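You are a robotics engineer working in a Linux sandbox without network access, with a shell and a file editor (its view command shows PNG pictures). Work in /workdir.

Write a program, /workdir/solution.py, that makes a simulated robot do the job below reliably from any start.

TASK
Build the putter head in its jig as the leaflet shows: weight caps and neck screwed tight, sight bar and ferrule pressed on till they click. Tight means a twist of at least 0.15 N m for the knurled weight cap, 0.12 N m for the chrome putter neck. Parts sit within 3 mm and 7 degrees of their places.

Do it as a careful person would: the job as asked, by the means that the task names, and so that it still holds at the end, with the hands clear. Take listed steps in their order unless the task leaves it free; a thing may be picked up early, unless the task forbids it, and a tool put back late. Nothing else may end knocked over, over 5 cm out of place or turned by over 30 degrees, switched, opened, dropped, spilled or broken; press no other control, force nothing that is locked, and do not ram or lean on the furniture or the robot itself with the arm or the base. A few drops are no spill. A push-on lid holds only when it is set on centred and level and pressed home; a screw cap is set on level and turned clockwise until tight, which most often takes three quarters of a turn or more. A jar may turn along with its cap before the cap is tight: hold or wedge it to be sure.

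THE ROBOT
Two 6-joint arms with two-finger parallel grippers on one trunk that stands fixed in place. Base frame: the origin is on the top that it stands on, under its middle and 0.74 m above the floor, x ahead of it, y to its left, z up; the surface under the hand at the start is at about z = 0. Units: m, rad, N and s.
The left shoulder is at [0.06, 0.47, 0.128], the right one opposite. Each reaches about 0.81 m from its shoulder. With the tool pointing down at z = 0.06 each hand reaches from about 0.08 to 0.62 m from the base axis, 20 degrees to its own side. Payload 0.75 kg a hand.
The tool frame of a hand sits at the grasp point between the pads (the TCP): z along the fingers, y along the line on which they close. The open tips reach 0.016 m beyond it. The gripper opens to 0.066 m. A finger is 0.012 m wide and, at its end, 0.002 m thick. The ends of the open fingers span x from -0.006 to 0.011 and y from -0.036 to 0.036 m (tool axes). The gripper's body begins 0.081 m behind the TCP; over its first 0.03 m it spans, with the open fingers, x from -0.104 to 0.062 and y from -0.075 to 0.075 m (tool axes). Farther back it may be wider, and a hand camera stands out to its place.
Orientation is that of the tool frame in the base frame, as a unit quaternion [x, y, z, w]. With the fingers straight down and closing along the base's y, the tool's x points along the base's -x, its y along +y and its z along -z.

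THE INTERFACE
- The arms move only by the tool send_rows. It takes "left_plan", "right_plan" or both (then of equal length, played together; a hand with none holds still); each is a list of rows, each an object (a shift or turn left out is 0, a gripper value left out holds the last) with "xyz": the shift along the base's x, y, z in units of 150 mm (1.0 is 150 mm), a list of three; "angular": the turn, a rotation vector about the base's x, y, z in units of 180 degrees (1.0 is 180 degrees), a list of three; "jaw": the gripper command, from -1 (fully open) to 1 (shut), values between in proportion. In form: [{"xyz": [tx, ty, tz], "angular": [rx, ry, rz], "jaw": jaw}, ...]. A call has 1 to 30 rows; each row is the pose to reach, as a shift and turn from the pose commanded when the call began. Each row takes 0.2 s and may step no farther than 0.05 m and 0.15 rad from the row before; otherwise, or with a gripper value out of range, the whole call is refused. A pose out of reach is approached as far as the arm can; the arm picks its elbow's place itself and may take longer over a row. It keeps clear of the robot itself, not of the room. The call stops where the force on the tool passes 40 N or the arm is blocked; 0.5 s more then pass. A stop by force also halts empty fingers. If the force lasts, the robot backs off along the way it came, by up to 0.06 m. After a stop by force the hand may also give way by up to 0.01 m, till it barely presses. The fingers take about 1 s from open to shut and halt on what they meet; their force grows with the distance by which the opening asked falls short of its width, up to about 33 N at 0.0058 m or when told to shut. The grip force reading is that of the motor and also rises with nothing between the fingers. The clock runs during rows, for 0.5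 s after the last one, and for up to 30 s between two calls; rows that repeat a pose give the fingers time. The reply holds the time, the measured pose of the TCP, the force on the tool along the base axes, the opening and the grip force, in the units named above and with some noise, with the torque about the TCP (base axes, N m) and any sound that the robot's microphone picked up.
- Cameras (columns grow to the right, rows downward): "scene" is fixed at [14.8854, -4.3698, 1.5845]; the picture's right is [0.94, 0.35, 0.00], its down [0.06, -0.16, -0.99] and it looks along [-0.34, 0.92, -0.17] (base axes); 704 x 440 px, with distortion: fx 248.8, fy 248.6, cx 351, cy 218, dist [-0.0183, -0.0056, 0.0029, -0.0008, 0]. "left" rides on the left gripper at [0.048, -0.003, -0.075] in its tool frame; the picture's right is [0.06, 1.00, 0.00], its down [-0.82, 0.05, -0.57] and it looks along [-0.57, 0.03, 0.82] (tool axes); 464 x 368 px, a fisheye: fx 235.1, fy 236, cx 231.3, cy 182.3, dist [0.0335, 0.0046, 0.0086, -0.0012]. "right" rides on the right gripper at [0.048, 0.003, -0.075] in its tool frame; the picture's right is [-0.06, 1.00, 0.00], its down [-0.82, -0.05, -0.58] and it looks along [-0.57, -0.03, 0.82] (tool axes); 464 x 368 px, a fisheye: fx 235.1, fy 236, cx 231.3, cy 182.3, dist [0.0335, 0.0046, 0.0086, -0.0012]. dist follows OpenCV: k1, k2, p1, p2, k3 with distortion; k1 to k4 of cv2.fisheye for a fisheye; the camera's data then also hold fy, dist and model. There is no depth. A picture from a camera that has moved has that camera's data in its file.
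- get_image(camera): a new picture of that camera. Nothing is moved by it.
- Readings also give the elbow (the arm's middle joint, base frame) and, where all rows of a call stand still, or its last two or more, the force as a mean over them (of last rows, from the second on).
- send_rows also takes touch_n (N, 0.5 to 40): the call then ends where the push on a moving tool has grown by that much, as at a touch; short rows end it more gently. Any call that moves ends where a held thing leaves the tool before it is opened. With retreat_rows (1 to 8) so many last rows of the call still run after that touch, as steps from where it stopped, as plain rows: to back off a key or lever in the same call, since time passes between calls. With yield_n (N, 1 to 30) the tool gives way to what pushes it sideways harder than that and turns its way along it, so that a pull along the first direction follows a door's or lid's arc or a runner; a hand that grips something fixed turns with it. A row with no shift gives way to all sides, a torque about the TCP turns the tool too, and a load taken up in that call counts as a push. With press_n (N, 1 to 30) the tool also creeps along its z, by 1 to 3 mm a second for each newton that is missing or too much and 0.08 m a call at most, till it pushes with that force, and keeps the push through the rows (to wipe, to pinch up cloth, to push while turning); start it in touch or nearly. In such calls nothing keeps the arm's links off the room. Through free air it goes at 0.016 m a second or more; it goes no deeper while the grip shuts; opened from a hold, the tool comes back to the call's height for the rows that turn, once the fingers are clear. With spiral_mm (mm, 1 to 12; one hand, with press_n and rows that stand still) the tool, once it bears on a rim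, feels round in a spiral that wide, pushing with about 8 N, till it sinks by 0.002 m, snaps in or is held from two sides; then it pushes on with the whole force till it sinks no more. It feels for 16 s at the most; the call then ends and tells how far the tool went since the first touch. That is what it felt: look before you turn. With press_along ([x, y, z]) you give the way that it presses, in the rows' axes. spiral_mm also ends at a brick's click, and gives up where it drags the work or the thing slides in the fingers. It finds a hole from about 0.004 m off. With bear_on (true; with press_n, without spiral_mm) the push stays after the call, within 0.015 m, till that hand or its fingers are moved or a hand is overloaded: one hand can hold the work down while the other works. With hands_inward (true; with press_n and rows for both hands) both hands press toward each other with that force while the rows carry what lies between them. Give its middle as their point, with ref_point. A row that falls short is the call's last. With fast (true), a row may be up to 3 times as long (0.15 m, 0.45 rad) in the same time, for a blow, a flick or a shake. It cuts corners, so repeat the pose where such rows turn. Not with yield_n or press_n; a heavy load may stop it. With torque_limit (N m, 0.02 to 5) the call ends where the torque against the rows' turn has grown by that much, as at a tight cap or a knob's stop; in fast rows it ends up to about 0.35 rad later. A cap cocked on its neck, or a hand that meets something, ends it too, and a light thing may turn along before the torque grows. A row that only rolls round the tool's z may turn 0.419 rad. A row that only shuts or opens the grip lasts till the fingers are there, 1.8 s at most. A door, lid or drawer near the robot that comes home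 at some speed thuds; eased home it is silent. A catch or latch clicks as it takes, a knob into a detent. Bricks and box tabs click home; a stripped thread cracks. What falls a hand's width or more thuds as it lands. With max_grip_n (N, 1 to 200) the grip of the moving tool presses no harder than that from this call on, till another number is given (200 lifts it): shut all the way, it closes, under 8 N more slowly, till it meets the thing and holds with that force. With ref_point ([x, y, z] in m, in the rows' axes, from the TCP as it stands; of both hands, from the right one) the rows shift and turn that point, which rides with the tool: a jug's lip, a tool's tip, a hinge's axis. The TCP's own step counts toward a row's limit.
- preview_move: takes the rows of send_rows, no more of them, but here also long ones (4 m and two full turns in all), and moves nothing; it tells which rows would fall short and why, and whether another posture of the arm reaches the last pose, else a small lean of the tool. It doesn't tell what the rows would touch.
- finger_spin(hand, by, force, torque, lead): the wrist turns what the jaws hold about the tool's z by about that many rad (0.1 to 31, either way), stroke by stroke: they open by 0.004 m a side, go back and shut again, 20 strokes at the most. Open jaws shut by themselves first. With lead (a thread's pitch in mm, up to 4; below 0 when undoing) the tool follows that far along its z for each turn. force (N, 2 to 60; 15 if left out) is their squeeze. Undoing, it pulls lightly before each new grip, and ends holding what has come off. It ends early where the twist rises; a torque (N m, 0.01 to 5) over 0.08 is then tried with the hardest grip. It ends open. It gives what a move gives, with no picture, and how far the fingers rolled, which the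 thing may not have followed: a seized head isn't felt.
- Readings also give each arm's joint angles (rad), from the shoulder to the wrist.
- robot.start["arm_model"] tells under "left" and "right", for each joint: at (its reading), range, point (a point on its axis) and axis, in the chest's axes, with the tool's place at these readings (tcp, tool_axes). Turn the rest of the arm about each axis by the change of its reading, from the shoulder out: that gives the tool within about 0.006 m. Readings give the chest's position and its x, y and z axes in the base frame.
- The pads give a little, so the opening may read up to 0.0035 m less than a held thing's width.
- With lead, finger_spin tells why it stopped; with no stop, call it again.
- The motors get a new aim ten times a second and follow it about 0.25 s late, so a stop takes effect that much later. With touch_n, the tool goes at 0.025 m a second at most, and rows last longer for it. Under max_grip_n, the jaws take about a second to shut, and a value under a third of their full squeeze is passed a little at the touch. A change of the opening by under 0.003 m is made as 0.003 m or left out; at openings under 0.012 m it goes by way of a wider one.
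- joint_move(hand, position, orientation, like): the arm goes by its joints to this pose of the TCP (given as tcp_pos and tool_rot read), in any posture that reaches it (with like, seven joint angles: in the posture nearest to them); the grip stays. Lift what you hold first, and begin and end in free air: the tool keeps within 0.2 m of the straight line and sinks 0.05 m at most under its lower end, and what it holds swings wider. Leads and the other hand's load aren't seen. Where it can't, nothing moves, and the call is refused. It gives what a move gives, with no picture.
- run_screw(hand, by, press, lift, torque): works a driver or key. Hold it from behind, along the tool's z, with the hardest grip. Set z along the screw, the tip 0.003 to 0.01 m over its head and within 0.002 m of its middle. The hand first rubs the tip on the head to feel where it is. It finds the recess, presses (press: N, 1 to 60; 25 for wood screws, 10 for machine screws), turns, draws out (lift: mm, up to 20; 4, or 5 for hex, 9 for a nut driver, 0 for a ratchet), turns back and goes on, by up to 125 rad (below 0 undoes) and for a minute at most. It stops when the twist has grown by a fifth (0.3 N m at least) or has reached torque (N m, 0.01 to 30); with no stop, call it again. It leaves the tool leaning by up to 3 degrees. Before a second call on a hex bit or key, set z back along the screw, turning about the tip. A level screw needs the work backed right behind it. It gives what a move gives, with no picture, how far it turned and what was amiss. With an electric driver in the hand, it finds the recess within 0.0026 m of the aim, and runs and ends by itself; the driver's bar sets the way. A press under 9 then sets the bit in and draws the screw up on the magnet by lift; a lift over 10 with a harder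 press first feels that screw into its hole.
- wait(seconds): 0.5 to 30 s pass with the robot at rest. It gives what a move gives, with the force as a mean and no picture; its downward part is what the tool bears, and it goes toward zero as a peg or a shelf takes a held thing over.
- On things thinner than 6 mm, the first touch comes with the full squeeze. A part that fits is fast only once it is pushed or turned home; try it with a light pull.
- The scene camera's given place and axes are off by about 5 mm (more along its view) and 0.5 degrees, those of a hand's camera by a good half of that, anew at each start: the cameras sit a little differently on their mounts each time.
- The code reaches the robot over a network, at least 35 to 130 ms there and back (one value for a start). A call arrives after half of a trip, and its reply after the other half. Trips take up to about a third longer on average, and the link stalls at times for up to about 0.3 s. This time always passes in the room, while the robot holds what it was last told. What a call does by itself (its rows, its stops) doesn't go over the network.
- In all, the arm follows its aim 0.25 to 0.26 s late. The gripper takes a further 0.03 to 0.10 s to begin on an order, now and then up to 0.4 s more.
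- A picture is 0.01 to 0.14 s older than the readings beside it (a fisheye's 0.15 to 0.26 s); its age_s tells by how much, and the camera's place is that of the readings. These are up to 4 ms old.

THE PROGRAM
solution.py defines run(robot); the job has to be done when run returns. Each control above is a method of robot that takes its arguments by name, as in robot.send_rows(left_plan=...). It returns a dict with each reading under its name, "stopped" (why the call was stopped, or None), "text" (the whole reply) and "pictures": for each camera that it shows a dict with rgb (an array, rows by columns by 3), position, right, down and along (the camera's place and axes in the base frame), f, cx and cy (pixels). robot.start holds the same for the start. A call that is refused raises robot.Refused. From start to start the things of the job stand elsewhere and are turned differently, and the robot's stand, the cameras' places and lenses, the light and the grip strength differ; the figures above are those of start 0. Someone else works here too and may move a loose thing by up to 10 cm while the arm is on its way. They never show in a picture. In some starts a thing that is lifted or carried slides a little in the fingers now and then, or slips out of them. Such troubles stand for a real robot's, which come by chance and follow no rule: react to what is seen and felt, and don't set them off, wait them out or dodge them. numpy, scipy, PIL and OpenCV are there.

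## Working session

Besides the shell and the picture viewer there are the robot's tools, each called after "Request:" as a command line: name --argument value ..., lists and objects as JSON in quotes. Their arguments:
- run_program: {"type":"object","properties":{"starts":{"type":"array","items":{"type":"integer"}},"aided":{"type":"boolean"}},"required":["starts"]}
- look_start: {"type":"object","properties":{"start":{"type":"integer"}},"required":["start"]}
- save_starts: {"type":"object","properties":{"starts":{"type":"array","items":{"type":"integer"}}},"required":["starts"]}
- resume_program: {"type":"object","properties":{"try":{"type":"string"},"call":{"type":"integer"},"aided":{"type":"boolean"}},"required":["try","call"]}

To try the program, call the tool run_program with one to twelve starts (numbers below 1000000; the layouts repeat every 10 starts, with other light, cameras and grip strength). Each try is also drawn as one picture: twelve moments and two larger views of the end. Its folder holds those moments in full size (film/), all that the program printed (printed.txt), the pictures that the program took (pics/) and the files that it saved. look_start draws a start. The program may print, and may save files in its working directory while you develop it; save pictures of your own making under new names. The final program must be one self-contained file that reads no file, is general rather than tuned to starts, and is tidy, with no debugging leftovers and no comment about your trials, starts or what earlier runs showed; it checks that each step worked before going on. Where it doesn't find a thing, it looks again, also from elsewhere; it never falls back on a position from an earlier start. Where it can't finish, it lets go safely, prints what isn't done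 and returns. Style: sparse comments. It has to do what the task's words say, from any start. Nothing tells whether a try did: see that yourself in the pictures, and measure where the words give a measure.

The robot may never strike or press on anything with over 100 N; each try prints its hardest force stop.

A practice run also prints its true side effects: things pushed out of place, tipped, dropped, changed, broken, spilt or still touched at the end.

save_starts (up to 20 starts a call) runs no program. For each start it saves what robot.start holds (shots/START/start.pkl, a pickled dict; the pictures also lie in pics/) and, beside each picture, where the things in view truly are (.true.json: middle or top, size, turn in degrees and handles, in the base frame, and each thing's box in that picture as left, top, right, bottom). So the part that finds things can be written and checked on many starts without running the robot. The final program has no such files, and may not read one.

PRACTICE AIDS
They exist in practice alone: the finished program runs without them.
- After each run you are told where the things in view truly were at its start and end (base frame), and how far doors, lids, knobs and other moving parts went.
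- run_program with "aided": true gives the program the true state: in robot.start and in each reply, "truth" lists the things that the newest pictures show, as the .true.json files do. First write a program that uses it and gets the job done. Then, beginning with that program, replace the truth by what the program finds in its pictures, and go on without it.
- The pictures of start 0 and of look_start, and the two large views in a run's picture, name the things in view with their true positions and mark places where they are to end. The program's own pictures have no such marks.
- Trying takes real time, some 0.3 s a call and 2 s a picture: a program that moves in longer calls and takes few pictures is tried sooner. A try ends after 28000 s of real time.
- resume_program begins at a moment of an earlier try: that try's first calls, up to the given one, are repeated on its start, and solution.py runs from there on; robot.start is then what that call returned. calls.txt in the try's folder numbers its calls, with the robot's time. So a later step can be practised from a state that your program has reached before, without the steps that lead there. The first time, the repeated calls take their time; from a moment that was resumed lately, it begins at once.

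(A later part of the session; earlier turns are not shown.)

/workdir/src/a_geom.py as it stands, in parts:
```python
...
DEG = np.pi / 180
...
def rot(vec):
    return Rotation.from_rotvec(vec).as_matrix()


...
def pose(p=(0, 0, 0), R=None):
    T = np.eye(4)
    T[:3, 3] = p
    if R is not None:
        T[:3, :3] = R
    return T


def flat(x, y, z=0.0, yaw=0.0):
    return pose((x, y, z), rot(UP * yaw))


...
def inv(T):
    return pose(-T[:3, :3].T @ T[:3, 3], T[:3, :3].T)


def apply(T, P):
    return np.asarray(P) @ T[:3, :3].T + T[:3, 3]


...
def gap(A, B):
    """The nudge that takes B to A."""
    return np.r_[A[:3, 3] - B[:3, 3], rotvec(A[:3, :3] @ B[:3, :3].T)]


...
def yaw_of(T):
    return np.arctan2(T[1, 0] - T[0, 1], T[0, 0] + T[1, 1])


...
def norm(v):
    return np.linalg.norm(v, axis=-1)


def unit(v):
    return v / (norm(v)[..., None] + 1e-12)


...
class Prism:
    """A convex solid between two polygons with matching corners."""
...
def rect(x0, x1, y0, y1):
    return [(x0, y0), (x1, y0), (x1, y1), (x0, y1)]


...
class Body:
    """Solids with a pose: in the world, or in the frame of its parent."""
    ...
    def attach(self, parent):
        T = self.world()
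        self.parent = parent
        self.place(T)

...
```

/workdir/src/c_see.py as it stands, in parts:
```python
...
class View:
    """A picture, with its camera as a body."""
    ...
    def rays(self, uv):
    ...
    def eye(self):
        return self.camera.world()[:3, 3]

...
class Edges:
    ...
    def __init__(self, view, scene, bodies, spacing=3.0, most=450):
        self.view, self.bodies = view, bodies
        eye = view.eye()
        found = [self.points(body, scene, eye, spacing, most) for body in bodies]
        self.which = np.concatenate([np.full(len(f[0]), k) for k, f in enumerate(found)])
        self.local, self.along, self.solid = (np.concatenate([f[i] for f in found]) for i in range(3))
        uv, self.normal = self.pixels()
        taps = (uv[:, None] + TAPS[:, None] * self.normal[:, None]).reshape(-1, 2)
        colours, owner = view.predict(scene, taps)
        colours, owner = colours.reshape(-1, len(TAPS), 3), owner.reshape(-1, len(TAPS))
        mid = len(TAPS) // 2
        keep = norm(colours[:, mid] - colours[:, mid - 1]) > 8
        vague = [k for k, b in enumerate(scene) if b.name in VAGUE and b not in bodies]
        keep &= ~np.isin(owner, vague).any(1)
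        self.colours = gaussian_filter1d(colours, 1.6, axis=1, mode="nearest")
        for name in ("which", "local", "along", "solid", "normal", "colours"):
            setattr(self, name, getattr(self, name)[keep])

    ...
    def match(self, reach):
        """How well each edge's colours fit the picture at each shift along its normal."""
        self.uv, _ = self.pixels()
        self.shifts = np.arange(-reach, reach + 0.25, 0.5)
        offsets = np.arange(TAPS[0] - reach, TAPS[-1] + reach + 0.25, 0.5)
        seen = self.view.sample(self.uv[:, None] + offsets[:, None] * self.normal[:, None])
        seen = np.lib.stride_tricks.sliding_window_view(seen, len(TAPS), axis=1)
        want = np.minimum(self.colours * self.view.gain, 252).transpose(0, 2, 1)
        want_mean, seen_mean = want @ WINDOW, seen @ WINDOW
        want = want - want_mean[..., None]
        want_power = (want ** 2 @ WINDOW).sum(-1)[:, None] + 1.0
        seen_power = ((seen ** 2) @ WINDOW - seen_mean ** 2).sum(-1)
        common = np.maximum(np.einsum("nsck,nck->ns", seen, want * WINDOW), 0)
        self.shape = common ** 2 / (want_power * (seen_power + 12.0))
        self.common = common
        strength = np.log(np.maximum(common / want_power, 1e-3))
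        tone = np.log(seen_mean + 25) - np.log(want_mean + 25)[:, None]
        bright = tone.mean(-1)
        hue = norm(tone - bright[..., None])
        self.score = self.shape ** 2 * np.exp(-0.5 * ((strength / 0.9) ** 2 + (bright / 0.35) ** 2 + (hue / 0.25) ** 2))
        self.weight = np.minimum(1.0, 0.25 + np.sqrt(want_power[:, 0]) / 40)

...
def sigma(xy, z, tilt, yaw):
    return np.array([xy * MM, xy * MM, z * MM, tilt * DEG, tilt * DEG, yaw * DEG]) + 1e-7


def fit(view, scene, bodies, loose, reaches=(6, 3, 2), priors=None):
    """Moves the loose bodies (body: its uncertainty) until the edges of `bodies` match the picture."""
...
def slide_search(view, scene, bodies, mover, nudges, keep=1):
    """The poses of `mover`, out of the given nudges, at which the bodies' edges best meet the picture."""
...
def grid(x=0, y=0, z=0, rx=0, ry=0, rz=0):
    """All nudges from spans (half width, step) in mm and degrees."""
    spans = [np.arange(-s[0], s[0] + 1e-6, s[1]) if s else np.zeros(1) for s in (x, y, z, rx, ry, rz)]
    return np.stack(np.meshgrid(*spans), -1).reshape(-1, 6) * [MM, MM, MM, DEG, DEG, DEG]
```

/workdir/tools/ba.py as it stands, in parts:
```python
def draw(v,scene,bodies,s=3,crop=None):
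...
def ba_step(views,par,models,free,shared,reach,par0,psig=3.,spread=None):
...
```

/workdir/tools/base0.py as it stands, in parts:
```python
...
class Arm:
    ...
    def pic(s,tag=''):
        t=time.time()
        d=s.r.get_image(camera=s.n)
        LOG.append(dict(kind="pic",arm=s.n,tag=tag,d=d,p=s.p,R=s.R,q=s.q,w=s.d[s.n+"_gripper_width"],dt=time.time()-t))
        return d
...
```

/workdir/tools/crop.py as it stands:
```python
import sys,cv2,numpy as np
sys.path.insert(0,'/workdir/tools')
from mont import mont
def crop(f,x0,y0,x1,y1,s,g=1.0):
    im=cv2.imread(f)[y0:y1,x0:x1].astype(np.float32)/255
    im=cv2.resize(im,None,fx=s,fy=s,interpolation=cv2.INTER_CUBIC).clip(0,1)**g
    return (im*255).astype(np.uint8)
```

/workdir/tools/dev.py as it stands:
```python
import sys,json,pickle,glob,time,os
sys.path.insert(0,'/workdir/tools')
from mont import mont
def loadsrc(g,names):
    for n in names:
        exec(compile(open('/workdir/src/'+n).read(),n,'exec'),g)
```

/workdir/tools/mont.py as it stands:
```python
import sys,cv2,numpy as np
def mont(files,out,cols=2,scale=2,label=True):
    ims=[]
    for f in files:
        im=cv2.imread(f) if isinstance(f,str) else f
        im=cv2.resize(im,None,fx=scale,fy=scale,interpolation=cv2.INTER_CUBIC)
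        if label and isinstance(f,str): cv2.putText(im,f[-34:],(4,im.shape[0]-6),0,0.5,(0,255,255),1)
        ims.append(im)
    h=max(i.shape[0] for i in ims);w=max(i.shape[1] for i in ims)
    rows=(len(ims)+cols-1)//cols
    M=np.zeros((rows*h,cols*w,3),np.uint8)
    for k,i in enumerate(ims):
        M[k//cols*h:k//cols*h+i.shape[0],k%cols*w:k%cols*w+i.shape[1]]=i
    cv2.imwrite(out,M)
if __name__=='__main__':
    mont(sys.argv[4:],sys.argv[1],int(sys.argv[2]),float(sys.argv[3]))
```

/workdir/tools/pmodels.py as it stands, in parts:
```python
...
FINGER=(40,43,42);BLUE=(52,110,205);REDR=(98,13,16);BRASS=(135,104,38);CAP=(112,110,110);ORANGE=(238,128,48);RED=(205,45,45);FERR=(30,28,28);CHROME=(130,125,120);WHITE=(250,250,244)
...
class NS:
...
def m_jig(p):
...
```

```bash
cd /workdir; cat > src/d_kin.py <<'E'


# ---------------------------------------------------------------- arm

class Chain:
    """Kinematics of one six-joint arm in the base frame."""
    JOINTS = [0, 1, 3, 4, 5, 6]

    def __init__(self, start, side):
        m = start["arm_model"][side]
        chest = pose(start["chest position"], np.array(start["chest axes"]).T)
        self.zero, self.range = (np.array(m[k], float)[self.JOINTS] for k in ("at", "range"))
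        self.points = apply(chest, np.array(m["point"])[self.JOINTS])
        self.axes = unit(np.array(m["axis"])[self.JOINTS]) @ chest[:3, :3].T
        u, _, v = np.linalg.svd(np.array(m["tool_axes"]).T)
        self.tool = chest @ pose(m["tcp"], u @ v)
        self.shoulder = self.points[1]

    def frames(self, q):
        """The tool's pose, and each joint's point and axis."""
        T, points, axes = np.eye(4), [], []
        for p, a, R in zip(self.points, self.axes, rot(self.axes * (q - self.zero)[:, None])):
            points.append(apply(T, p))
            axes.append(T[:3, :3] @ a)
            T = T @ pose(p - R @ p, R)
        return T @ self.tool, np.array(points), np.array(axes)

    def jacobian(self, q):
        T, points, axes = self.frames(q)
        return T, np.vstack([np.cross(axes, T[:3, 3] - points).T, axes.T])

    def solve(self, goal, q, rounds=25):
        """Joint angles near q that reach the goal, or None."""
        for _ in range(rounds):
            T, J = self.jacobian(q)
            miss = gap(goal, T)
            if norm(miss) < 2e-6:
                return q
            step = np.linalg.solve(J.T @ J + 1e-6 * np.eye(6), J.T @ miss)
            q = q + step * min(1.0, 0.5 / np.abs(step).max())
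        return None
E
python3 - <<'E'
import sys;sys.path.insert(0,'/workdir/tools')
from dev import *
from crop import crop
loadsrc(globals(),['a_geom.py','../tools/pmodels.py','c_see.py','d_kin.py'])
np.set_printoptions(suppress=True,linewidth=170,precision=1)
L=pickle.load(open('/workdir/runs/007_start6/log.pkl','rb'))
ch=Chain(pickle.load(open('/workdir/shots/6/start.pkl','rb')),'right')
R=[l for l in L if l['kind']=='rows' and l['arm']=='right']
prev=None
for l in R[-55:]:
    d=l['d'];q=np.array(d['right_joint angles'])[ch.JOINTS]
    T=pose(d['right_tcp_pos'],Rotation.from_quat(d['right_tool_rot']).as_matrix())
    qm=ch.solve(T,q);qc=ch.solve(pose(l['cp'],l['cR']),q)
    if prev is None: q0=qc;print((qm-q)*1e3,q*57.3,ch.jacobian(q)[1][:3]*1e3)
    prev=1
    print(((l['cp']-[.285,-.135,.06])*1e3),'cmd',(qc-q0)*1e3,'is',(qm-q0)*1e3,'lag',(qm-qc)*1e3)
P=[l for l in L if l['kind']=='pic' and l['tag']=='finger']
print([(l['arm'],l['w']) for l in P])
f=sorted(glob.glob('/workdir/runs/007_start6/pics/0*.png'))[3:]
mont([crop(f[i],0,100,464,368,2,0.5) for i in (0,2,3,5)],'/workdir/view/a.png',2,1)
E
```

```text
[ 0.5 -0.8  0.5 -0.3 -1.4  0.9] [ 56.   15.3 102.6  -0.1  61.8  56. ] [[-333.5  -37.2 -190.3 -146.  -111.6    0. ]
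 [ 225.6  -55.1 -281.9   98.3 -165.6   -0.1]
 [   0.  -402.6 -266.    -0.4   -0.9   -0. ]]
[0. 0. 0.] cmd [0. 0. 0. 0. 0. 0.] is [-1.8 -8.7  7.2 -3.1 -5.2 -0.4] lag [-1.8 -8.7  7.2 -3.1 -5.2 -0.4]
[2. 0. 0.] cmd [-4.1  3.2 -4.9 -0.   1.7 -4.1] is [-1.9 -4.8  7.3 -2.5 -6.4 -0.7] lag [ 2.2 -8.  12.2 -2.5 -8.1  3.4]
[4. 0. 0.] cmd [-8.2  6.5 -9.9 -0.   3.4 -8.2] is [-2.2 -2.7  7.9 -1.9 -6.3 -1.3] lag [ 6.  -9.2 17.8 -1.9 -9.7  6.9]
[6. 0. 0.] cmd [-12.2   9.8 -14.9  -0.    5.2 -12.2] is [-6.9  1.1  7.4 -2.6 -5.2 -3.7] lag [  5.3  -8.6  22.3  -2.5 -10.3   8.5]
[8. 0. 0.] cmd [-16.3  13.1 -20.   -0.    6.9 -16.3] is [-12.1   7.    1.8  -2.   -2.7  -9.1] lag [ 4.2 -6.1 21.8 -2.  -9.6  7.1]
[10.  0.  0.] cmd [-20.3  16.4 -25.1  -0.    8.7 -20.3] is [-14.2  10.3  -3.7  -2.   -0.6 -11.3] lag [ 6.1 -6.1 21.4 -2.  -9.3  9. ]
[8. 0. 0.] cmd [-16.3  13.1 -20.   -0.    6.9 -16.3] is [-14.3  10.7  -4.3  -2.   -0.4 -11.3] lag [ 2.  -2.3 15.7 -2.  -7.3  4.9]
[6. 0. 0.] cmd [-12.2   9.8 -14.9  -0.    5.2 -12.2] is [-14.1  10.8  -4.8  -2.    0.1 -11.2] lag [-1.9  1.  10.1 -2.  -5.1  1. ]
[4. 0. 0.] cmd [-8.2  6.5 -9.9 -0.   3.4 -8.2] is [-10.7  10.6  -4.2  -3.9  -1.5  -8.9] lag [-2.5  4.2  5.7 -3.9 -4.9 -0.7]
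[2. 0. 0.] cmd [-4.1  3.2 -4.9 -0.   1.7 -4.1] is [-6.6 11.4 -2.2 -3.2 -1.4 -5. ] lag [-2.5  8.1  2.7 -3.2 -3.1 -0.9]
[0. 0. 0.] cmd [-0. -0.  0. -0. -0.  0.] is [-2.3 10.3  4.  -1.3 -5.4 -1.7] lag [-2.3 10.3  4.  -1.3 -5.4 -1.7]
[-2.  0.  0.] cmd [ 4.1 -3.2  4.9  0.  -1.7  4.1] is [ 2.8 10.3 11.2 -3.2 -6.6  4.3] lag [-1.3 13.5  6.3 -3.2 -4.9  0.2]
[-4.  0.  0.] cmd [ 8.3 -6.4  9.7  0.  -3.3  8.3] is [ 6.1  9.  15.2 -3.1 -9.2  7.5] lag [-2.2 15.4  5.4 -3.1 -5.9 -0.7]
[-6.  0.  0.] cmd [12.4 -9.6 14.5  0.  -5.  12.4] is [  9.    5.8  17.7  -1.8 -10.3   9.8] lag [-3.5 15.4  3.2 -1.8 -5.3 -2.6]
[-8.  0.  0.] cmd [ 16.6 -12.7  19.3   0.   -6.6  16.6] is [ 15.    2.3  23.1  -2.9 -10.5  16.4] lag [-1.6 15.   3.8 -3.  -3.9 -0.2]
[-10.   0.   0.] cmd [ 20.9 -15.8  24.    0.   -8.2  20.8] is [ 17.   -2.1  28.5  -2.9 -11.3  18.4] lag [-3.9 13.7  4.5 -2.9 -3.1 -2.5]
[-6.  0.  0.] cmd [12.4 -9.6 14.5  0.  -5.  12.4] is [16.1 -2.3 28.4 -1.  -9.9 16.6] lag [ 3.6  7.2 13.8 -1.  -5.   4.1]
[-2.  0.  0.] cmd [ 4.1 -3.2  4.9  0.  -1.7  4.1] is [ 10.2  -1.8  27.2  -3.  -10.4  13.6] lag [ 6.   1.4 22.3 -3.  -8.7  9.5]
[0. 0. 0.] cmd [ 0. -0.  0. -0. -0.  0.] is [ 7.2 -2.5 21.4 -2.5 -8.3  8.4] lag [ 7.2 -2.5 21.4 -2.5 -8.3  8.4]
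[0. 2. 0.] cmd [ 2.8  4.8 -7.3  0.   2.5  2.8] is [ 8.2 -2.4 17.4 -3.1 -7.2  9.7] lag [ 5.5 -7.2 24.7 -3.1 -9.7  6.9]
[0. 4. 0.] cmd [  5.5   9.6 -14.7   0.    5.1   5.5] is [ 7.4  1.4  7.7 -1.9 -3.   8.3] lag [ 1.9 -8.2 22.4 -1.9 -8.1  2.8]
[0. 6. 0.] cmd [  8.2  14.4 -22.1   0.    7.7   8.2] is [ 7.1  6.6  1.  -1.9 -1.4  8. ] lag [-1.  -7.9 23.1 -1.9 -9.1 -0.2]
[0. 8. 0.] cmd [ 10.9  19.3 -29.6   0.   10.3  10.9] is [ 7.7 12.3 -7.9 -1.8  1.7  8.6] lag [-3.1 -7.  21.7 -1.9 -8.6 -2.3]
[ 0. 10.  0.] cmd [ 13.5  24.2 -37.1   0.   12.9  13.5] is [  9.6  16.4 -13.4  -1.8   3.1  10.4] lag [-4.  -7.8 23.7 -1.8 -9.8 -3.1]
[0. 8. 0.] cmd [ 10.9  19.3 -29.6   0.   10.3  10.9] is [  9.5  16.8 -14.   -1.8   3.3  10.4] lag [-1.4 -2.5 15.6 -1.8 -6.9 -0.5]
[0. 6. 0.] cmd [  8.2  14.4 -22.1   0.    7.7   8.2] is [ 10.5  16.6 -12.2  -3.7   0.6  12.3] lag [ 2.3  2.2  9.9 -3.7 -7.   4.1]
[0. 4. 0.] cmd [  5.5   9.6 -14.7   0.    5.1   5.5] is [ 9.2 16.6 -8.  -1.8 -2.5 10.1] lag [ 3.7  6.9  6.7 -1.8 -7.6  4.6]
[0. 2. 0.] cmd [ 2.8  4.8 -7.3  0.   2.5  2.8] is [ 7.3 17.1 -0.4 -2.5 -6.2  8.4] lag [ 4.5 12.3  7.  -2.5 -8.7  5.7]
[0. 0. 0.] cmd [-0. -0.  0.  0. -0. -0.] is [ 5.  15.3  6.3 -1.2 -5.5  5.6] lag [ 5.  15.3  6.3 -1.2 -5.5  5.6]
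[ 0. -2.  0.] cmd [-2.8 -4.8  7.3 -0.  -2.5 -2.8] is [ 1.1 11.5 13.2 -1.3 -8.6  1.7] lag [ 3.9 16.3  5.9 -1.3 -6.1  4.5]
[ 0. -4.  0.] cmd [-5.6 -9.6 14.5 -0.  -5.  -5.6] is [  0.    4.7  20.2  -3.2 -10.    1.6] lag [ 5.6 14.3  5.7 -3.2 -5.   7.2]
[ 0. -6.  0.] cmd [ -8.4 -14.3  21.7  -0.   -7.4  -8.4] is [ -1.9   1.4  25.3  -3.2 -11.8  -0.3] lag [ 6.5 15.7  3.6 -3.2 -4.4  8.1]
[ 0. -8.  0.] cmd [-11.2 -19.1  28.9  -0.   -9.8 -11.2] is [ -5.1  -3.7  32.4  -3.3 -13.7  -3.5] lag [ 6.2 15.4  3.5 -3.3 -3.9  7.8]
[  0. -10.   0.] cmd [-14.1 -23.8  36.   -0.  -12.2 -14.1] is [ -9.4  -8.8  40.5  -1.5 -15.7  -8.7] lag [ 4.7 15.   4.5 -1.5 -3.4  5.4]
[ 0. -6.  0.] cmd [ -8.4 -14.3  21.7  -0.   -7.4  -8.4] is [ -8.9  -8.6  39.9  -2.8 -13.6  -7.6] lag [-0.5  5.7 18.2 -2.8 -6.2  0.8]
[ 0. -2.  0.] cmd [-2.8 -4.8  7.3 -0.  -2.5 -2.8] is [-5.1 -9.  27.8 -4.5 -9.4 -2.9] lag [-2.3 -4.2 20.5 -4.5 -6.9 -0.1]
[0. 0. 0.] cmd [-0. -0.  0.  0. -0. -0.] is [-3.3 -6.5 21.6 -3.2 -7.4 -1.8] lag [-3.3 -6.5 21.6 -3.2 -7.4 -1.8]
[0. 0. 2.] cmd [-0.  -3.1 -2.9 -0.   5.9  0. ] is [-2.9 -5.2 13.6 -4.5  1.  -0.8] lag [-2.9 -2.1 16.5 -4.5 -5.  -0.8]
[0. 0. 4.] cmd [-0.  -6.1 -5.8 -0.  11.9  0. ] is [-1.8 -6.3 14.5 -3.8  3.9 -0. ] lag [-1.8 -0.2 20.4 -3.8 -8.  -0. ]
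[0. 0. 6.] cmd [-0.  -9.1 -8.8 -0.  17.9  0. ] is [-2.  -6.4  9.9 -3.2 11.5 -0.4] lag [-2.   2.6 18.7 -3.2 -6.4 -0.5]
[0. 0. 8.] cmd [ -0.  -12.  -11.8  -0.   23.8   0. ] is [-1.1 -6.2  7.6 -5.7 16.8  1.6] lag [-1.1  5.8 19.5 -5.7 -7.   1.6]
[ 0.  0. 10.] cmd [ -0.  -14.9 -14.9  -0.   29.8   0. ] is [-1.9 -6.9  5.4 -3.8 20.9 -0.1] lag [-1.9  8.  20.3 -3.8 -8.9 -0.1]
[0. 0. 8.] cmd [ -0.  -12.  -11.8  -0.   23.8   0. ] is [-1.2 -6.   3.2 -4.4 19.4  0.9] lag [-1.2  6.  15.1 -4.4 -4.4  0.9]
[0. 0. 6.] cmd [-0.  -9.1 -8.8 -0.  17.9  0. ] is [-1.9 -7.   4.3 -2.6 13.3 -2.7] lag [-1.9  2.1 13.1 -2.6 -4.6 -2.8]
[0. 0. 4.] cmd [-0.  -6.1 -5.8 -0.  11.9  0. ] is [-0.8 -6.   3.1 -3.8  7.9 -1.1] lag [-0.8  0.1  8.9 -3.8 -4.  -1.1]
[0. 0. 2.] cmd [-0.  -3.1 -2.9 -0.   5.9  0. ] is [-1.  -7.1  5.1 -3.8 -0.3 -1.2] lag [-1.  -4.   8.  -3.8 -6.2 -1.2]
[0. 0. 0.] cmd [ 0.  0. -0. -0.  0.  0.] is [-0.6 -6.7  5.3 -4.4 -3.6 -0.6] lag [-0.6 -6.7  5.3 -4.4 -3.6 -0.6]
[ 0.  0. -2.] cmd [-0.   3.1  2.9  0.  -5.9 -0. ] is [ -1.1  -3.6   9.   -3.1 -12.   -1.6] lag [-1.1 -6.7  6.1 -3.1 -6.1 -1.6]
[ 0.  0. -4.] cmd [ -0.    6.2   5.7   0.  -11.9  -0. ] is [ -0.6  -2.3  12.9  -3.1 -17.3  -1.1] lag [-0.6 -8.5  7.3 -3.1 -5.5 -1.1]
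[ 0.  0. -6.] cmd [ -0.    9.4   8.4   0.  -17.8  -0. ] is [ -0.6   3.2  16.8  -4.4 -25.   -0.5] lag [-0.6 -6.2  8.4 -4.4 -7.2 -0.5]
[ 0.  0. -8.] cmd [ -0.   12.5  11.1   0.  -23.7  -0. ] is [ -0.9   3.6  19.2  -3.1 -29.5  -1.3] lag [-0.9 -9.   8.1 -3.2 -5.8 -1.3]
[  0.   0. -10.] cmd [ -0.   15.8  13.8   0.  -29.6  -0. ] is [ -0.5   9.9  21.8  -4.4 -36.7  -0.3] lag [-0.5 -5.9  8.  -4.5 -7.1 -0.3]
[ 0.  0. -6.] cmd [ -0.    9.4   8.4   0.  -17.8  -0. ] is [ -0.2  11.   20.1  -3.8 -26.1  -0.3] lag [-0.2  1.6 11.7 -3.8 -8.3 -0.3]
[ 0.  0. -2.] cmd [ 0.   3.1  2.9  0.  -5.9 -0. ] is [  0.3  10.   21.   -5.8 -12.7   1.1] lag [ 0.3  6.9 18.2 -5.8 -6.8  1.2]
[0. 0. 0.] cmd [ 0. -0.  0.  0. -0. -0.] is [ 0.1 10.2 19.9 -5.2 -9.1  0.6] lag [ 0.1 10.2 19.9 -5.2 -9.1  0.6]
[('right', 0.066), ('right', 0.0501), ('right', 0.033), ('right', 0.016), ('right', 0.0081), ('right', 0.0), ('right', 0.066), ('left', 0.066), ('left', 0.033), ('left', 0.016), ('left', 0.0), ('left', 0.066)]
```

View /workdir/view/a.png

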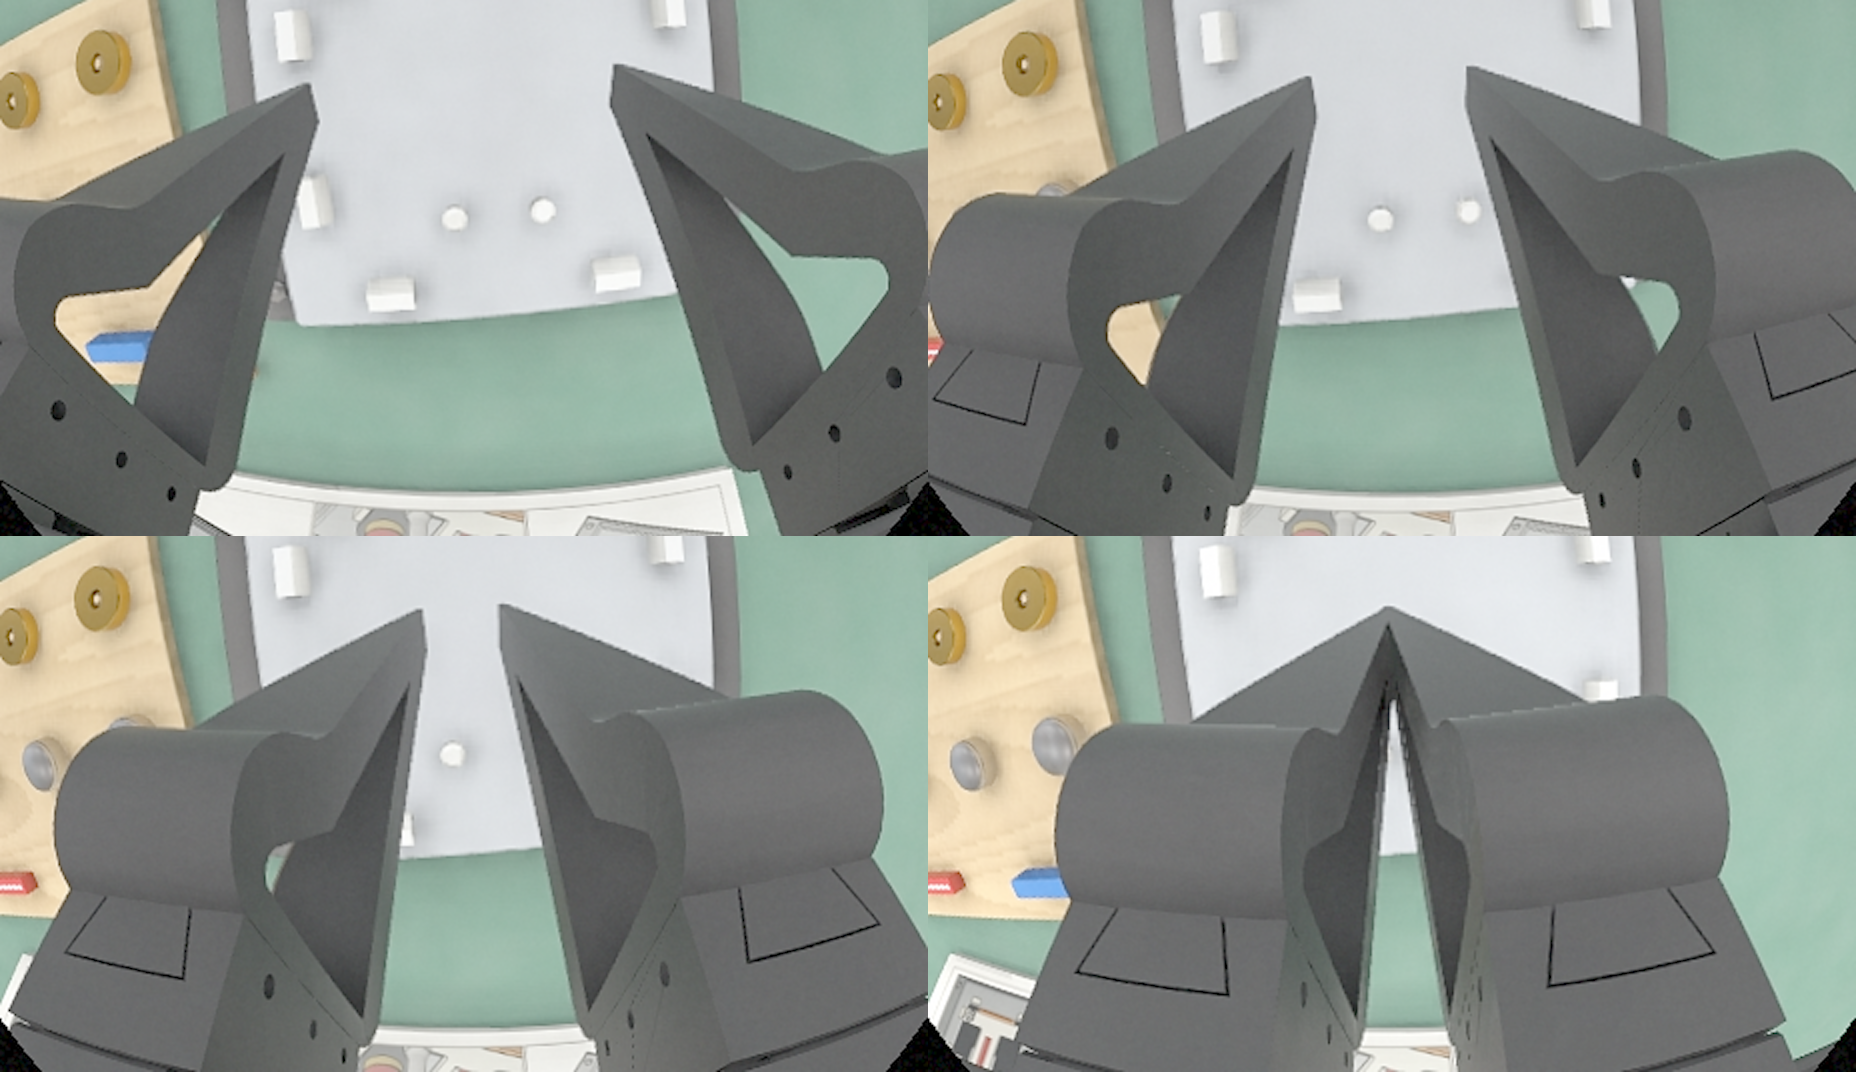

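```bash
cd /workdir; python3 - <<'E'
s=open('src/c_see.py').read()
s=s.replace("""        self.score = self.shape ** 2 * np.exp(-0.5 * ((strength / 0.9) ** 2 + (bright / 0.35) ** 2 + (hue / 0.25) ** 2))
""","""        odd = (strength / 1.1) ** 2 + (bright / np.where(bright < 0, 0.55, 0.35)) ** 2 + (hue / 0.25) ** 2
        self.score = self.shape ** 2 * np.exp(-0.5 * odd)
""")
s=s.replace("""        vague = [k for k, b in enumerate(scene) if b.name in VAGUE and b not in bodies]
        keep &= ~np.isin(owner, vague).any(1)
""","""        keep &= ~np.isin(owner, [k for k, b in enumerate(scene) if b.name in VAGUE]).any(1)
""")
open('src/c_see.py','w').write(s)
E
cat >> tools/pmodels.py <<'E'
FP=dict(tx0=-4,tx1=4,ty0=0,ty1=1.5,tz=16,rx0=-19,rx1=19,ry0=1,ry1=22)
def m_finger(p):
    return [Prism([(x,y,p.tz) for x,y in rect(p.tx0,p.tx1,p.ty0,p.ty1)],[(x,y,-30) for x,y in rect(p.rx0,p.rx1,p.ry0,p.ry1)],FINGER)]
def m_finger2(p):
    return [Prism([(x,-y,p.tz) for x,y in rect(p.tx0,p.tx1,p.ty0,p.ty1)],[(x,-y,-30) for x,y in rect(p.rx0,p.rx1,p.ry0,p.ry1)],FINGER)]
def m_knuckle(s):
    return [Prism([(x,s*y,-24) for x,y in rect(-19,27,0,33)],[(x,s*y,-72) for x,y in rect(-30,32,0,36)],FINGER)]
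VAGUE=('leaflet','hand','knuckle')
E
cat > tools/calib2.py <<'E'
import sys;sys.path.insert(0,'/workdir/tools')
from dev import *
loadsrc(globals(),['a_geom.py','../tools/pmodels.py','c_see.py','../tools/ba.py'])
np.set_printoptions(suppress=True,linewidth=170,precision=2)
par,_=pickle.load(open('/workdir/tools/c1.pkl','rb'));p=NS(par)
jig=Body('jig',m_jig(p),flat(.288,-.133,0,-88*DEG))
def mk(pic,T,w,cam=None):
    tool=Body('tool',[],T);c=Body('cam',[],pose(pic['position'],np.c_[pic['right'],pic['down'],pic['along']]));c.attach(tool)
    u,_,vv=np.linalg.svd(c.T[:3,:3]);c.T[:3,:3]=u@vv
    F=[Body('f1',m_finger(NS(FP)),pose((0,w/2,0)),tool),Body('f2',m_finger2(NS(FP)),pose((0,-w/2,0)),tool)]
    K=[Body('knuckle',m_knuckle(1),None,F[0]),Body('knuckle',m_knuckle(-1),None,F[1])]
    return View(pic,c),F+K,F,tool
views=[];rel=[]
for s in sorted(int(x) for x in os.listdir('/workdir/shots')):
    d=pickle.load(open(f'/workdir/shots/{s}/start.pkl','rb'))
    for side in ('left','right'):
        v,scene,F,tool=mk(d['pictures'][side],pose(d[side+'_tcp_pos'],Rotation.from_quat(d[side+'_tool_rot']).as_matrix()),.066)
        c=v.camera;T0=c.T.copy();c.T=slide_search(v,scene,F,c,grid(x=(6,.5),y=(6,.5),z=(4,2)))[0]
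        views.append((v,scene,F,{c:sigma(2,2,.2,.2)},{c:T0}))
        if s<3: print(side,T0[:3].round(4).tolist())
shared={}
L=[l for l in pickle.load(open('/workdir/runs/007_start6/log.pkl','rb')) if l['kind']=='pic']
n0=len(views);own={}
for l in L:
    if l['tag']!='finger': continue
    v,scene,F,tool=mk(l['d']['pictures'][l['arm']],pose(l['p'],l['R']),l['w'])
    if l['arm'] not in own:
        own[l['arm']]=v.camera;v.camera.T=slide_search(v,scene,F,v.camera,grid(x=(6,.5),y=(6,.5),z=(4,2)))[0]
    c=own[l['arm']];v.camera=c
    for f in F:f.parent=c.parent
    if l['arm']=='right':
        j=Body('jig',jig.solids,jig.T.copy());j.T=slide_search(v,scene+[j],[j],j,grid(x=(20,2),y=(20,2),rz=(4,2)))[0];fit(v,scene+[j],[j],{j:sigma(9,9,4,4)});scene=scene+[j]
    shared[c]=sigma(3,3,.1,.1);dm=Body('dummy',[])
    views.append((v,scene,F,{dm:sigma(1,1,1,1)},{dm:dm.T.copy()}))
fp=dict(FP)
for reach in (12,8,6,4,3,2,2): sd=ba_step(views,fp,dict(f1=m_finger,f2=m_finger2),list(fp),shared,reach,FP,psig=5)
print(' '.join(f'{k}={v:.2f}({sd[k]:.2f})' for k,v in fp.items()))
G=np.array([gap(v[0].camera.T,v[4][v[0].camera])*([1e3]*3+[1/DEG]*3) for v in views[:n0]]);print(G[::2].mean(0),G[1::2].mean(0),G.std(0))
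print({k:c.T[:3,3]*1e3 for k,c in own.items()})
pickle.dump((fp,{k:c.T for k,c in own.items()}),open('/workdir/tools/c2.pkl','wb'))
mont([draw(*views[i][:3],2,(0,100,464,368)) for i in (n0,n0+2,n0+4,n0+5)],'/workdir/view/a.png',2,1)
# roll axis
poses=[]
for l in L:
    if l['tag'] not in('roll','step'): continue
    v,scene,F,tool=mk(l['d']['pictures']['right'],pose(l['p'],l['R']),l['w']);v.camera.T=own['right'].T
    for f,m in zip(F,(m_finger,m_finger2)): f.solids=m(NS(fp))
    T0=tool.T.copy();scene=scene+[jig]
    tool.T=slide_search(v,scene,[jig],tool,grid(x=(24,2),y=(24,2),rz=(6,3)))[0]
    q=fit(v,scene,[jig],{tool:sigma(8,8,3,3)},(8,5,3,2),{tool:T0})
    print(l['tag'],round(yaw_of(T0@pose(R=np.diag([-1,1,-1.])))/DEG),gap(tool.T,T0)*([1e3]*3+[1/DEG]*3),np.round(q[jig],2),(l['p']-[.285,-.135,.06])*1e3)
E
time python3 tools/calib2.py
```

```text
left [[0.06, -0.8179, -0.5722, 0.0486], [0.9982, 0.0492, 0.0344, -0.0014], [0.0001, -0.5732, 0.8194, -0.0754]]
right [[-0.0596, -0.8174, -0.573, 0.0477], [0.9982, -0.0489, -0.0342, 0.0041], [-0.0, -0.574, 0.8188, -0.0755]]
left [[0.0593, -0.8173, -0.5731, 0.0482], [0.9982, 0.0489, 0.0336, -0.001], [0.0006, -0.5741, 0.8188, -0.0756]]
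right [[-0.0614, -0.8161, -0.5747, 0.0474], [0.9981, -0.0504, -0.0351, 0.0041], [-0.0003, -0.5757, 0.8176, -0.0755]]
left [[0.0601, -0.8169, -0.5736, 0.0487], [0.9982, 0.0491, 0.0348, -0.0044], [-0.0003, -0.5747, 0.8184, -0.0753]]
right [[-0.0605, -0.817, -0.5734, 0.0487], [0.9982, -0.0492, -0.0352, 0.0022], [0.0006, -0.5745, 0.8185, -0.0755]]Traceback (most recent call last):
  File "/workdir/tools/calib2.py", line 36, in <module>
    for reach in (12,8,6,4,3,2,2): sd=ba_step(views,fp,dict(f1=m_finger,f2=m_finger2),list(fp),shared,reach,FP,psig=5)
                                      ~~~~~~~^^^^^^^^^^^^^^^^^^^^^^^^^^^^^^^^^^^^^^^^^^^^^^^^^^^^^^^^^^^^^^^^^^^^^^^^^
  File "../tools/ba.py", line 44, in ba_step
    for l in L:
    
  File "c_see.py", line 137, in match
  File "c_see.py", line 68, in sample
cv2.error: OpenCV(4.12.0) /io/opencv/modules/imgproc/src/imgwarp.cpp:1703: error: (-215:Assertion failed) !_map1.empty() in function 'remap'


real	0m3.884s
user	0m3.801s
sys	0m0.267s
```

View /workdir/view/a.png

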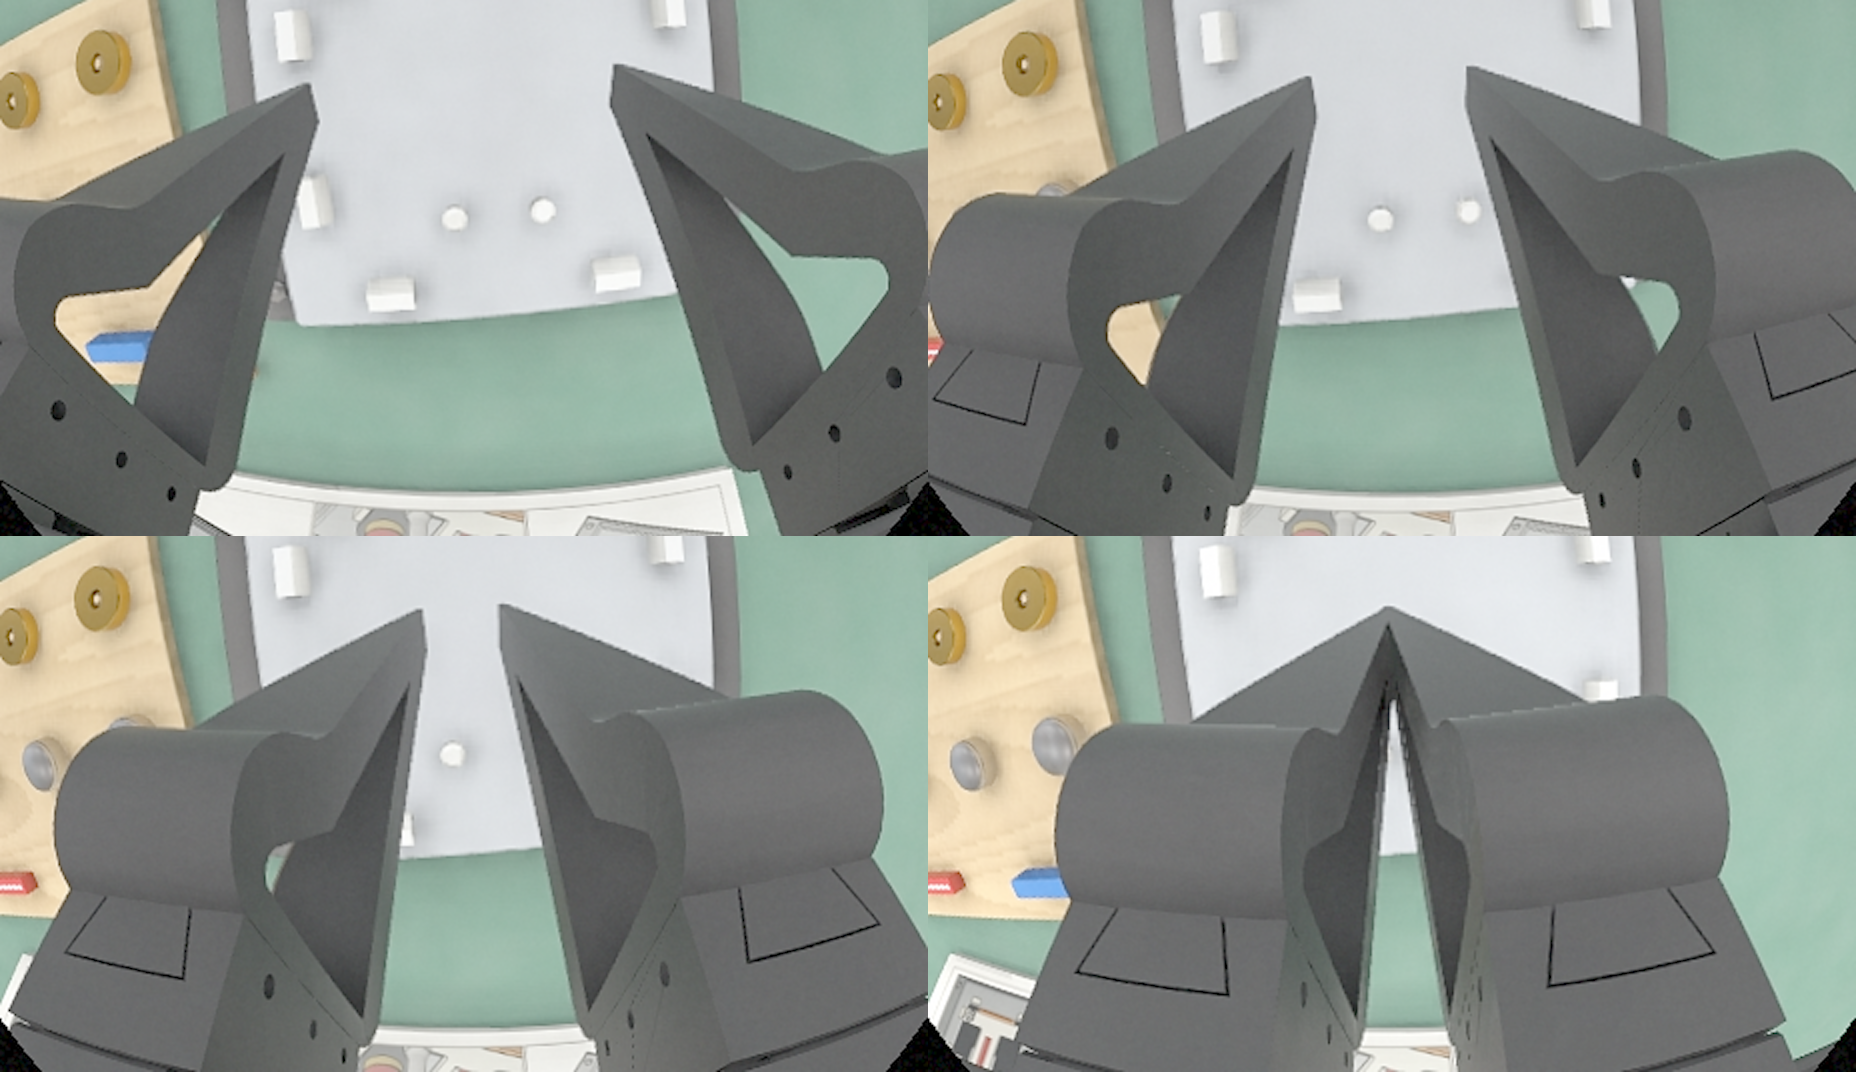

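```bash
cd /workdir; cat > /tmp/t.py <<'E'
import sys;sys.path.insert(0,'/workdir/tools')
from dev import *
loadsrc(globals(),['a_geom.py','../tools/pmodels.py','c_see.py','../tools/ba.py'])
np.set_printoptions(suppress=True,linewidth=170,precision=1)
L=[l for l in pickle.load(open('/workdir/runs/007_start6/log.pkl','rb')) if l['kind']=='pic']
l=L[0];pic=l['d']['pictures']['right']
c=Body('cam',[],inv(pose(l['p'],l['R']))@pose(pic['position'],np.c_[pic['right'],pic['down'],pic['along']]));v=View(pic,c);print(c.T[:3,3]*1e3)
def tri(obs):
    A=np.zeros((3,3));b=np.zeros(3)
    for (x,y),w,s in obs:
        r=v.rays(np.array([[(x%928)/2,(y%536)/2+100]]))[0]*[1,s,1];e=v.eye()*[1,s,1]-[0,w/2e3,0]
        M=np.eye(3)-np.outer(r,r);A+=M;b+=M@e
    return np.linalg.solve(A,b)*1e3
print('near tip',tri([((308,84),66,-1),((614,65),66,1),((1310,77),33,-1),((1467,67),33,1),((422,609),16,-1),((500,604),16,1)]))
print('far tip',tri([((319,122),66,-1),((610,104),66,1),((1316,117),33,-1),((1466,105),33,1)]))
print('rear far',tri([((236,470),66,-1),((725,452),66,1),((1251,490),33,-1),((1564,478),33,1)]))
print('rear near',tri([((128,208),66,-1),((795,170),66,1),((1178,203),33,-1),((1605,180),33,1),((322,738),16,-1),((596,720),16,1)]))
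print('outer',tri([((1078,195),33,-1),((1720,162),33,1)]),tri([((1190,724),0,-1),((1606,703),0,1),((1078,195),33,-1),((1720,162),33,1)]))
print('knuckle top',tri([((75,205),66,-1),((850,152),66,1),((1120,198),33,-1),((1655,171),33,1)]))
print('knuckle outer',tri([((990,192),33,-1),((1795,150),33,1),((1115,724),0,-1),((1665,695),0,1)]))
print('knuckle side',tri([((930,285),33,-1),((1055,820),0,-1),((1730,810),0,1),((53,825),16,-1),((884,800),16,1)]))
print('base',tri([((1018,1025),0,-1),((1785,1020),0,1)]))
E
python3 /tmp/t.py
```

```text
[ 47.8   3.8 -75.3]
near tip [ 7.3  0.5 17.2]
far tip [-3.4  0.9 18.8]
rear far [-34.1  10.4 -51.5]
rear near [ 18.1   6.7 -38. ]
outer [-16.2  68.1   9.5] [ 15.9  25.4 -32.8]
knuckle top [ 22.6  10.  -42.4]
knuckle outer [ 25.1  25.6 -44.3]
knuckle side [ 22.4  27.6 -55.5]
base [ -3.1  44.4 -67.2]
```

```bash
cd /workdir; python3 - <<'E'
s=open('tools/pmodels.py').read()
s=s.replace("FP=dict(tx0=-4,tx1=4,ty0=0,ty1=1.5,tz=16,rx0=-19,rx1=19,ry0=1,ry1=22)","FP=dict(tx0=-3.5,tx1=7.3,ty0=0.5,ty1=2,tz=17,rx0=-24,rx1=16,ry0=7,ry1=24)")
s=s.replace("return [Prism([(x,s*y,-24) for x,y in rect(-19,27,0,33)],[(x,s*y,-72) for x,y in rect(-30,32,0,36)],FINGER)]","return [Prism([(x,s*y,-30) for x,y in rect(-27,16,4,28)],[(x,s*y,-72) for x,y in rect(-45,16,8,50)],FINGER),box(10,27.5,*sorted((6*s,30*s)),-66,-41,FINGER)]")
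open('tools/pmodels.py','w').write(s)
E
time python3 tools/calib2.py | tail -n +7
```

```text
reach 12 n 9091 mad 0.243 bias -0.021
reach 8 n 9026 mad 0.173 bias -0.013
reach 6 n 8968 mad 0.128 bias -0.01
reach 4 n 8970 mad 0.102 bias -0.005
reach 3 n 8955 mad 0.089 bias -0.003
reach 2 n 8882 mad 0.079 bias 0.002
reach 2 n 8838 mad 0.08 bias 0.002
tx0=-1.47(0.29) tx1=8.41(0.29) ty0=-0.06(0.04) ty1=1.69(0.12) tz=16.15(0.20) rx0=-18.13(0.31) rx1=17.69(0.30) ry0=4.53(0.06) ry1=21.43(0.23)
[-0.45 -0.95 -0.36 -0.06 -0.   -0.05] [ 0.37  0.7   0.18 -0.02  0.    0.02] [2.51 2.13 3.21 0.1  0.12 0.13]
{'right': array([ 48.36,   2.58, -75.2 ]), 'left': array([ 48.02,  -2.58, -76.83])}
roll -60 [ 7.02 -3.27 -0.95  0.77  0.35  0.55] [  0.83 391.15] [ 0.5 -1.9 12.7]
roll -20 [ 7.38 -3.02 -0.7   0.84  0.34  0.52] [  0.83 377.83] [-0.3 -0.9 12.4]
roll 20 [ 7.62 -2.91 -0.89  1.12  0.42  0.46] [  0.81 380.86] [-1.6 -1.2 12.3]
roll 60 [ 6.93 -2.41 -1.2   1.25  0.38  0.53] [  0.83 379.73] [-2.9 -2.5 12.9]
roll 100 [ 6.83 -2.03 -0.9   1.17  0.55  0.61] [  0.8  372.23] [-2.4 -4.2 13.5]
roll 140 [ 6.59 -2.58 -1.04  1.13  0.66  0.5 ] [  0.81 352.58] [-2.6 -3.8 15.6]
roll 179 [ 5.75 -3.18 -0.84  1.01  0.41  0.48] [  0.79 364.29] [-1.3 -4.1 17. ]
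roll 140 [ 6.19 -2.4  -1.04  1.12  0.47  0.47] [  0.87 378.5 ] [-1.1 -1.8 17.1]
roll 60 [ 7.11 -2.36 -1.    1.28  0.39  0.51] [  0.8  384.49] [-0.3 -2.1 13.2]
roll 0 [ 7.59 -2.85 -0.76  1.1   0.37  0.59] [  0.83 361.85] [ 0.2 -2.  13.2]
step 0 [ 7.67 -2.97 -0.7   0.98  0.43  0.54] [  0.77 375.3 ] [ 0.5 -1.4  0. ]
step 0 [ 7.43 -2.86 -0.56  1.    0.39  0.5 ] [  0.79 370.24] [ 5.4 -2.9 -3.2]
step 0 [ 7.8  -2.95 -0.55  1.12  0.38  0.45] [  0.81 366.21] [ 2.8 -1.6 -4. ]
step 0 [ 8.03 -3.   -0.52  0.99  0.48  0.46] [  0.79 369.46] [-2.3 -2.4 -7.1]
step 0 [ 7.94 -3.32 -0.77  1.05  0.47  0.43] [  0.78 379.79] [-9.3 -2.7 -6.6]
step 0 [ 8.   -3.42 -0.68  1.    0.46  0.47] [  0.78 377.47] [-6.9 -4.  -6.4]
step 0 [ 8.03 -3.3  -0.72  1.06  0.48  0.47] [  0.78 369.26] [-4.7 -2.1 -3.6]
step 0 [ 7.64 -3.05 -0.62  0.88  0.45  0.49] [  0.8  372.37] [-1.4  4.3 -3.1]
step 0 [ 7.5  -3.06 -0.37  0.94  0.47  0.42] [  0.77 364.31] [-2.   1.5 -6.8]
step 0 [ 7.89 -3.17 -0.61  0.97  0.36  0.43] [  0.79 376.45] [-2.2 -2.9 -8.1]
step 0 [ 8.22 -3.07 -0.5   0.97  0.34  0.39] [  0.78 373.82] [ -2.4 -10.7  -7.1]
step 0 [ 7.98 -3.19 -0.61  1.11  0.44  0.52] [  0.79 378.52] [-1.6 -7.4 -3.7]
step 0 [ 7.81 -3.01 -0.69  1.11  0.4   0.51] [  0.77 370.83] [-0.9 -4.8 -1.5]
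step 0 [ 7.76 -2.91 -0.66  1.04  0.45  0.53] [  0.82 376.44] [-1.9 -5.4  1.4]
step 0 [ 7.89 -2.85 -0.65  1.05  0.4   0.43] [  0.79 362.54] [ 0.2 -1.6  1.5]
step 0 [ 7.8  -2.94 -0.53  0.96  0.44  0.45] [  0.79 363.77] [ 0.6 -0.9 -0.9]
step 0 [ 7.75 -3.02 -0.31  0.96  0.53  0.4 ] [  0.77 371.59] [ 0.3 -1.3 -9.7]
step 0 [ 7.94 -3.   -0.67  1.05  0.55  0.42] [  0.77 365.6 ] [-2.3 -5.  -9.5]
real	0m10.971s
user	0m10.901s
sys	0m0.272s
```

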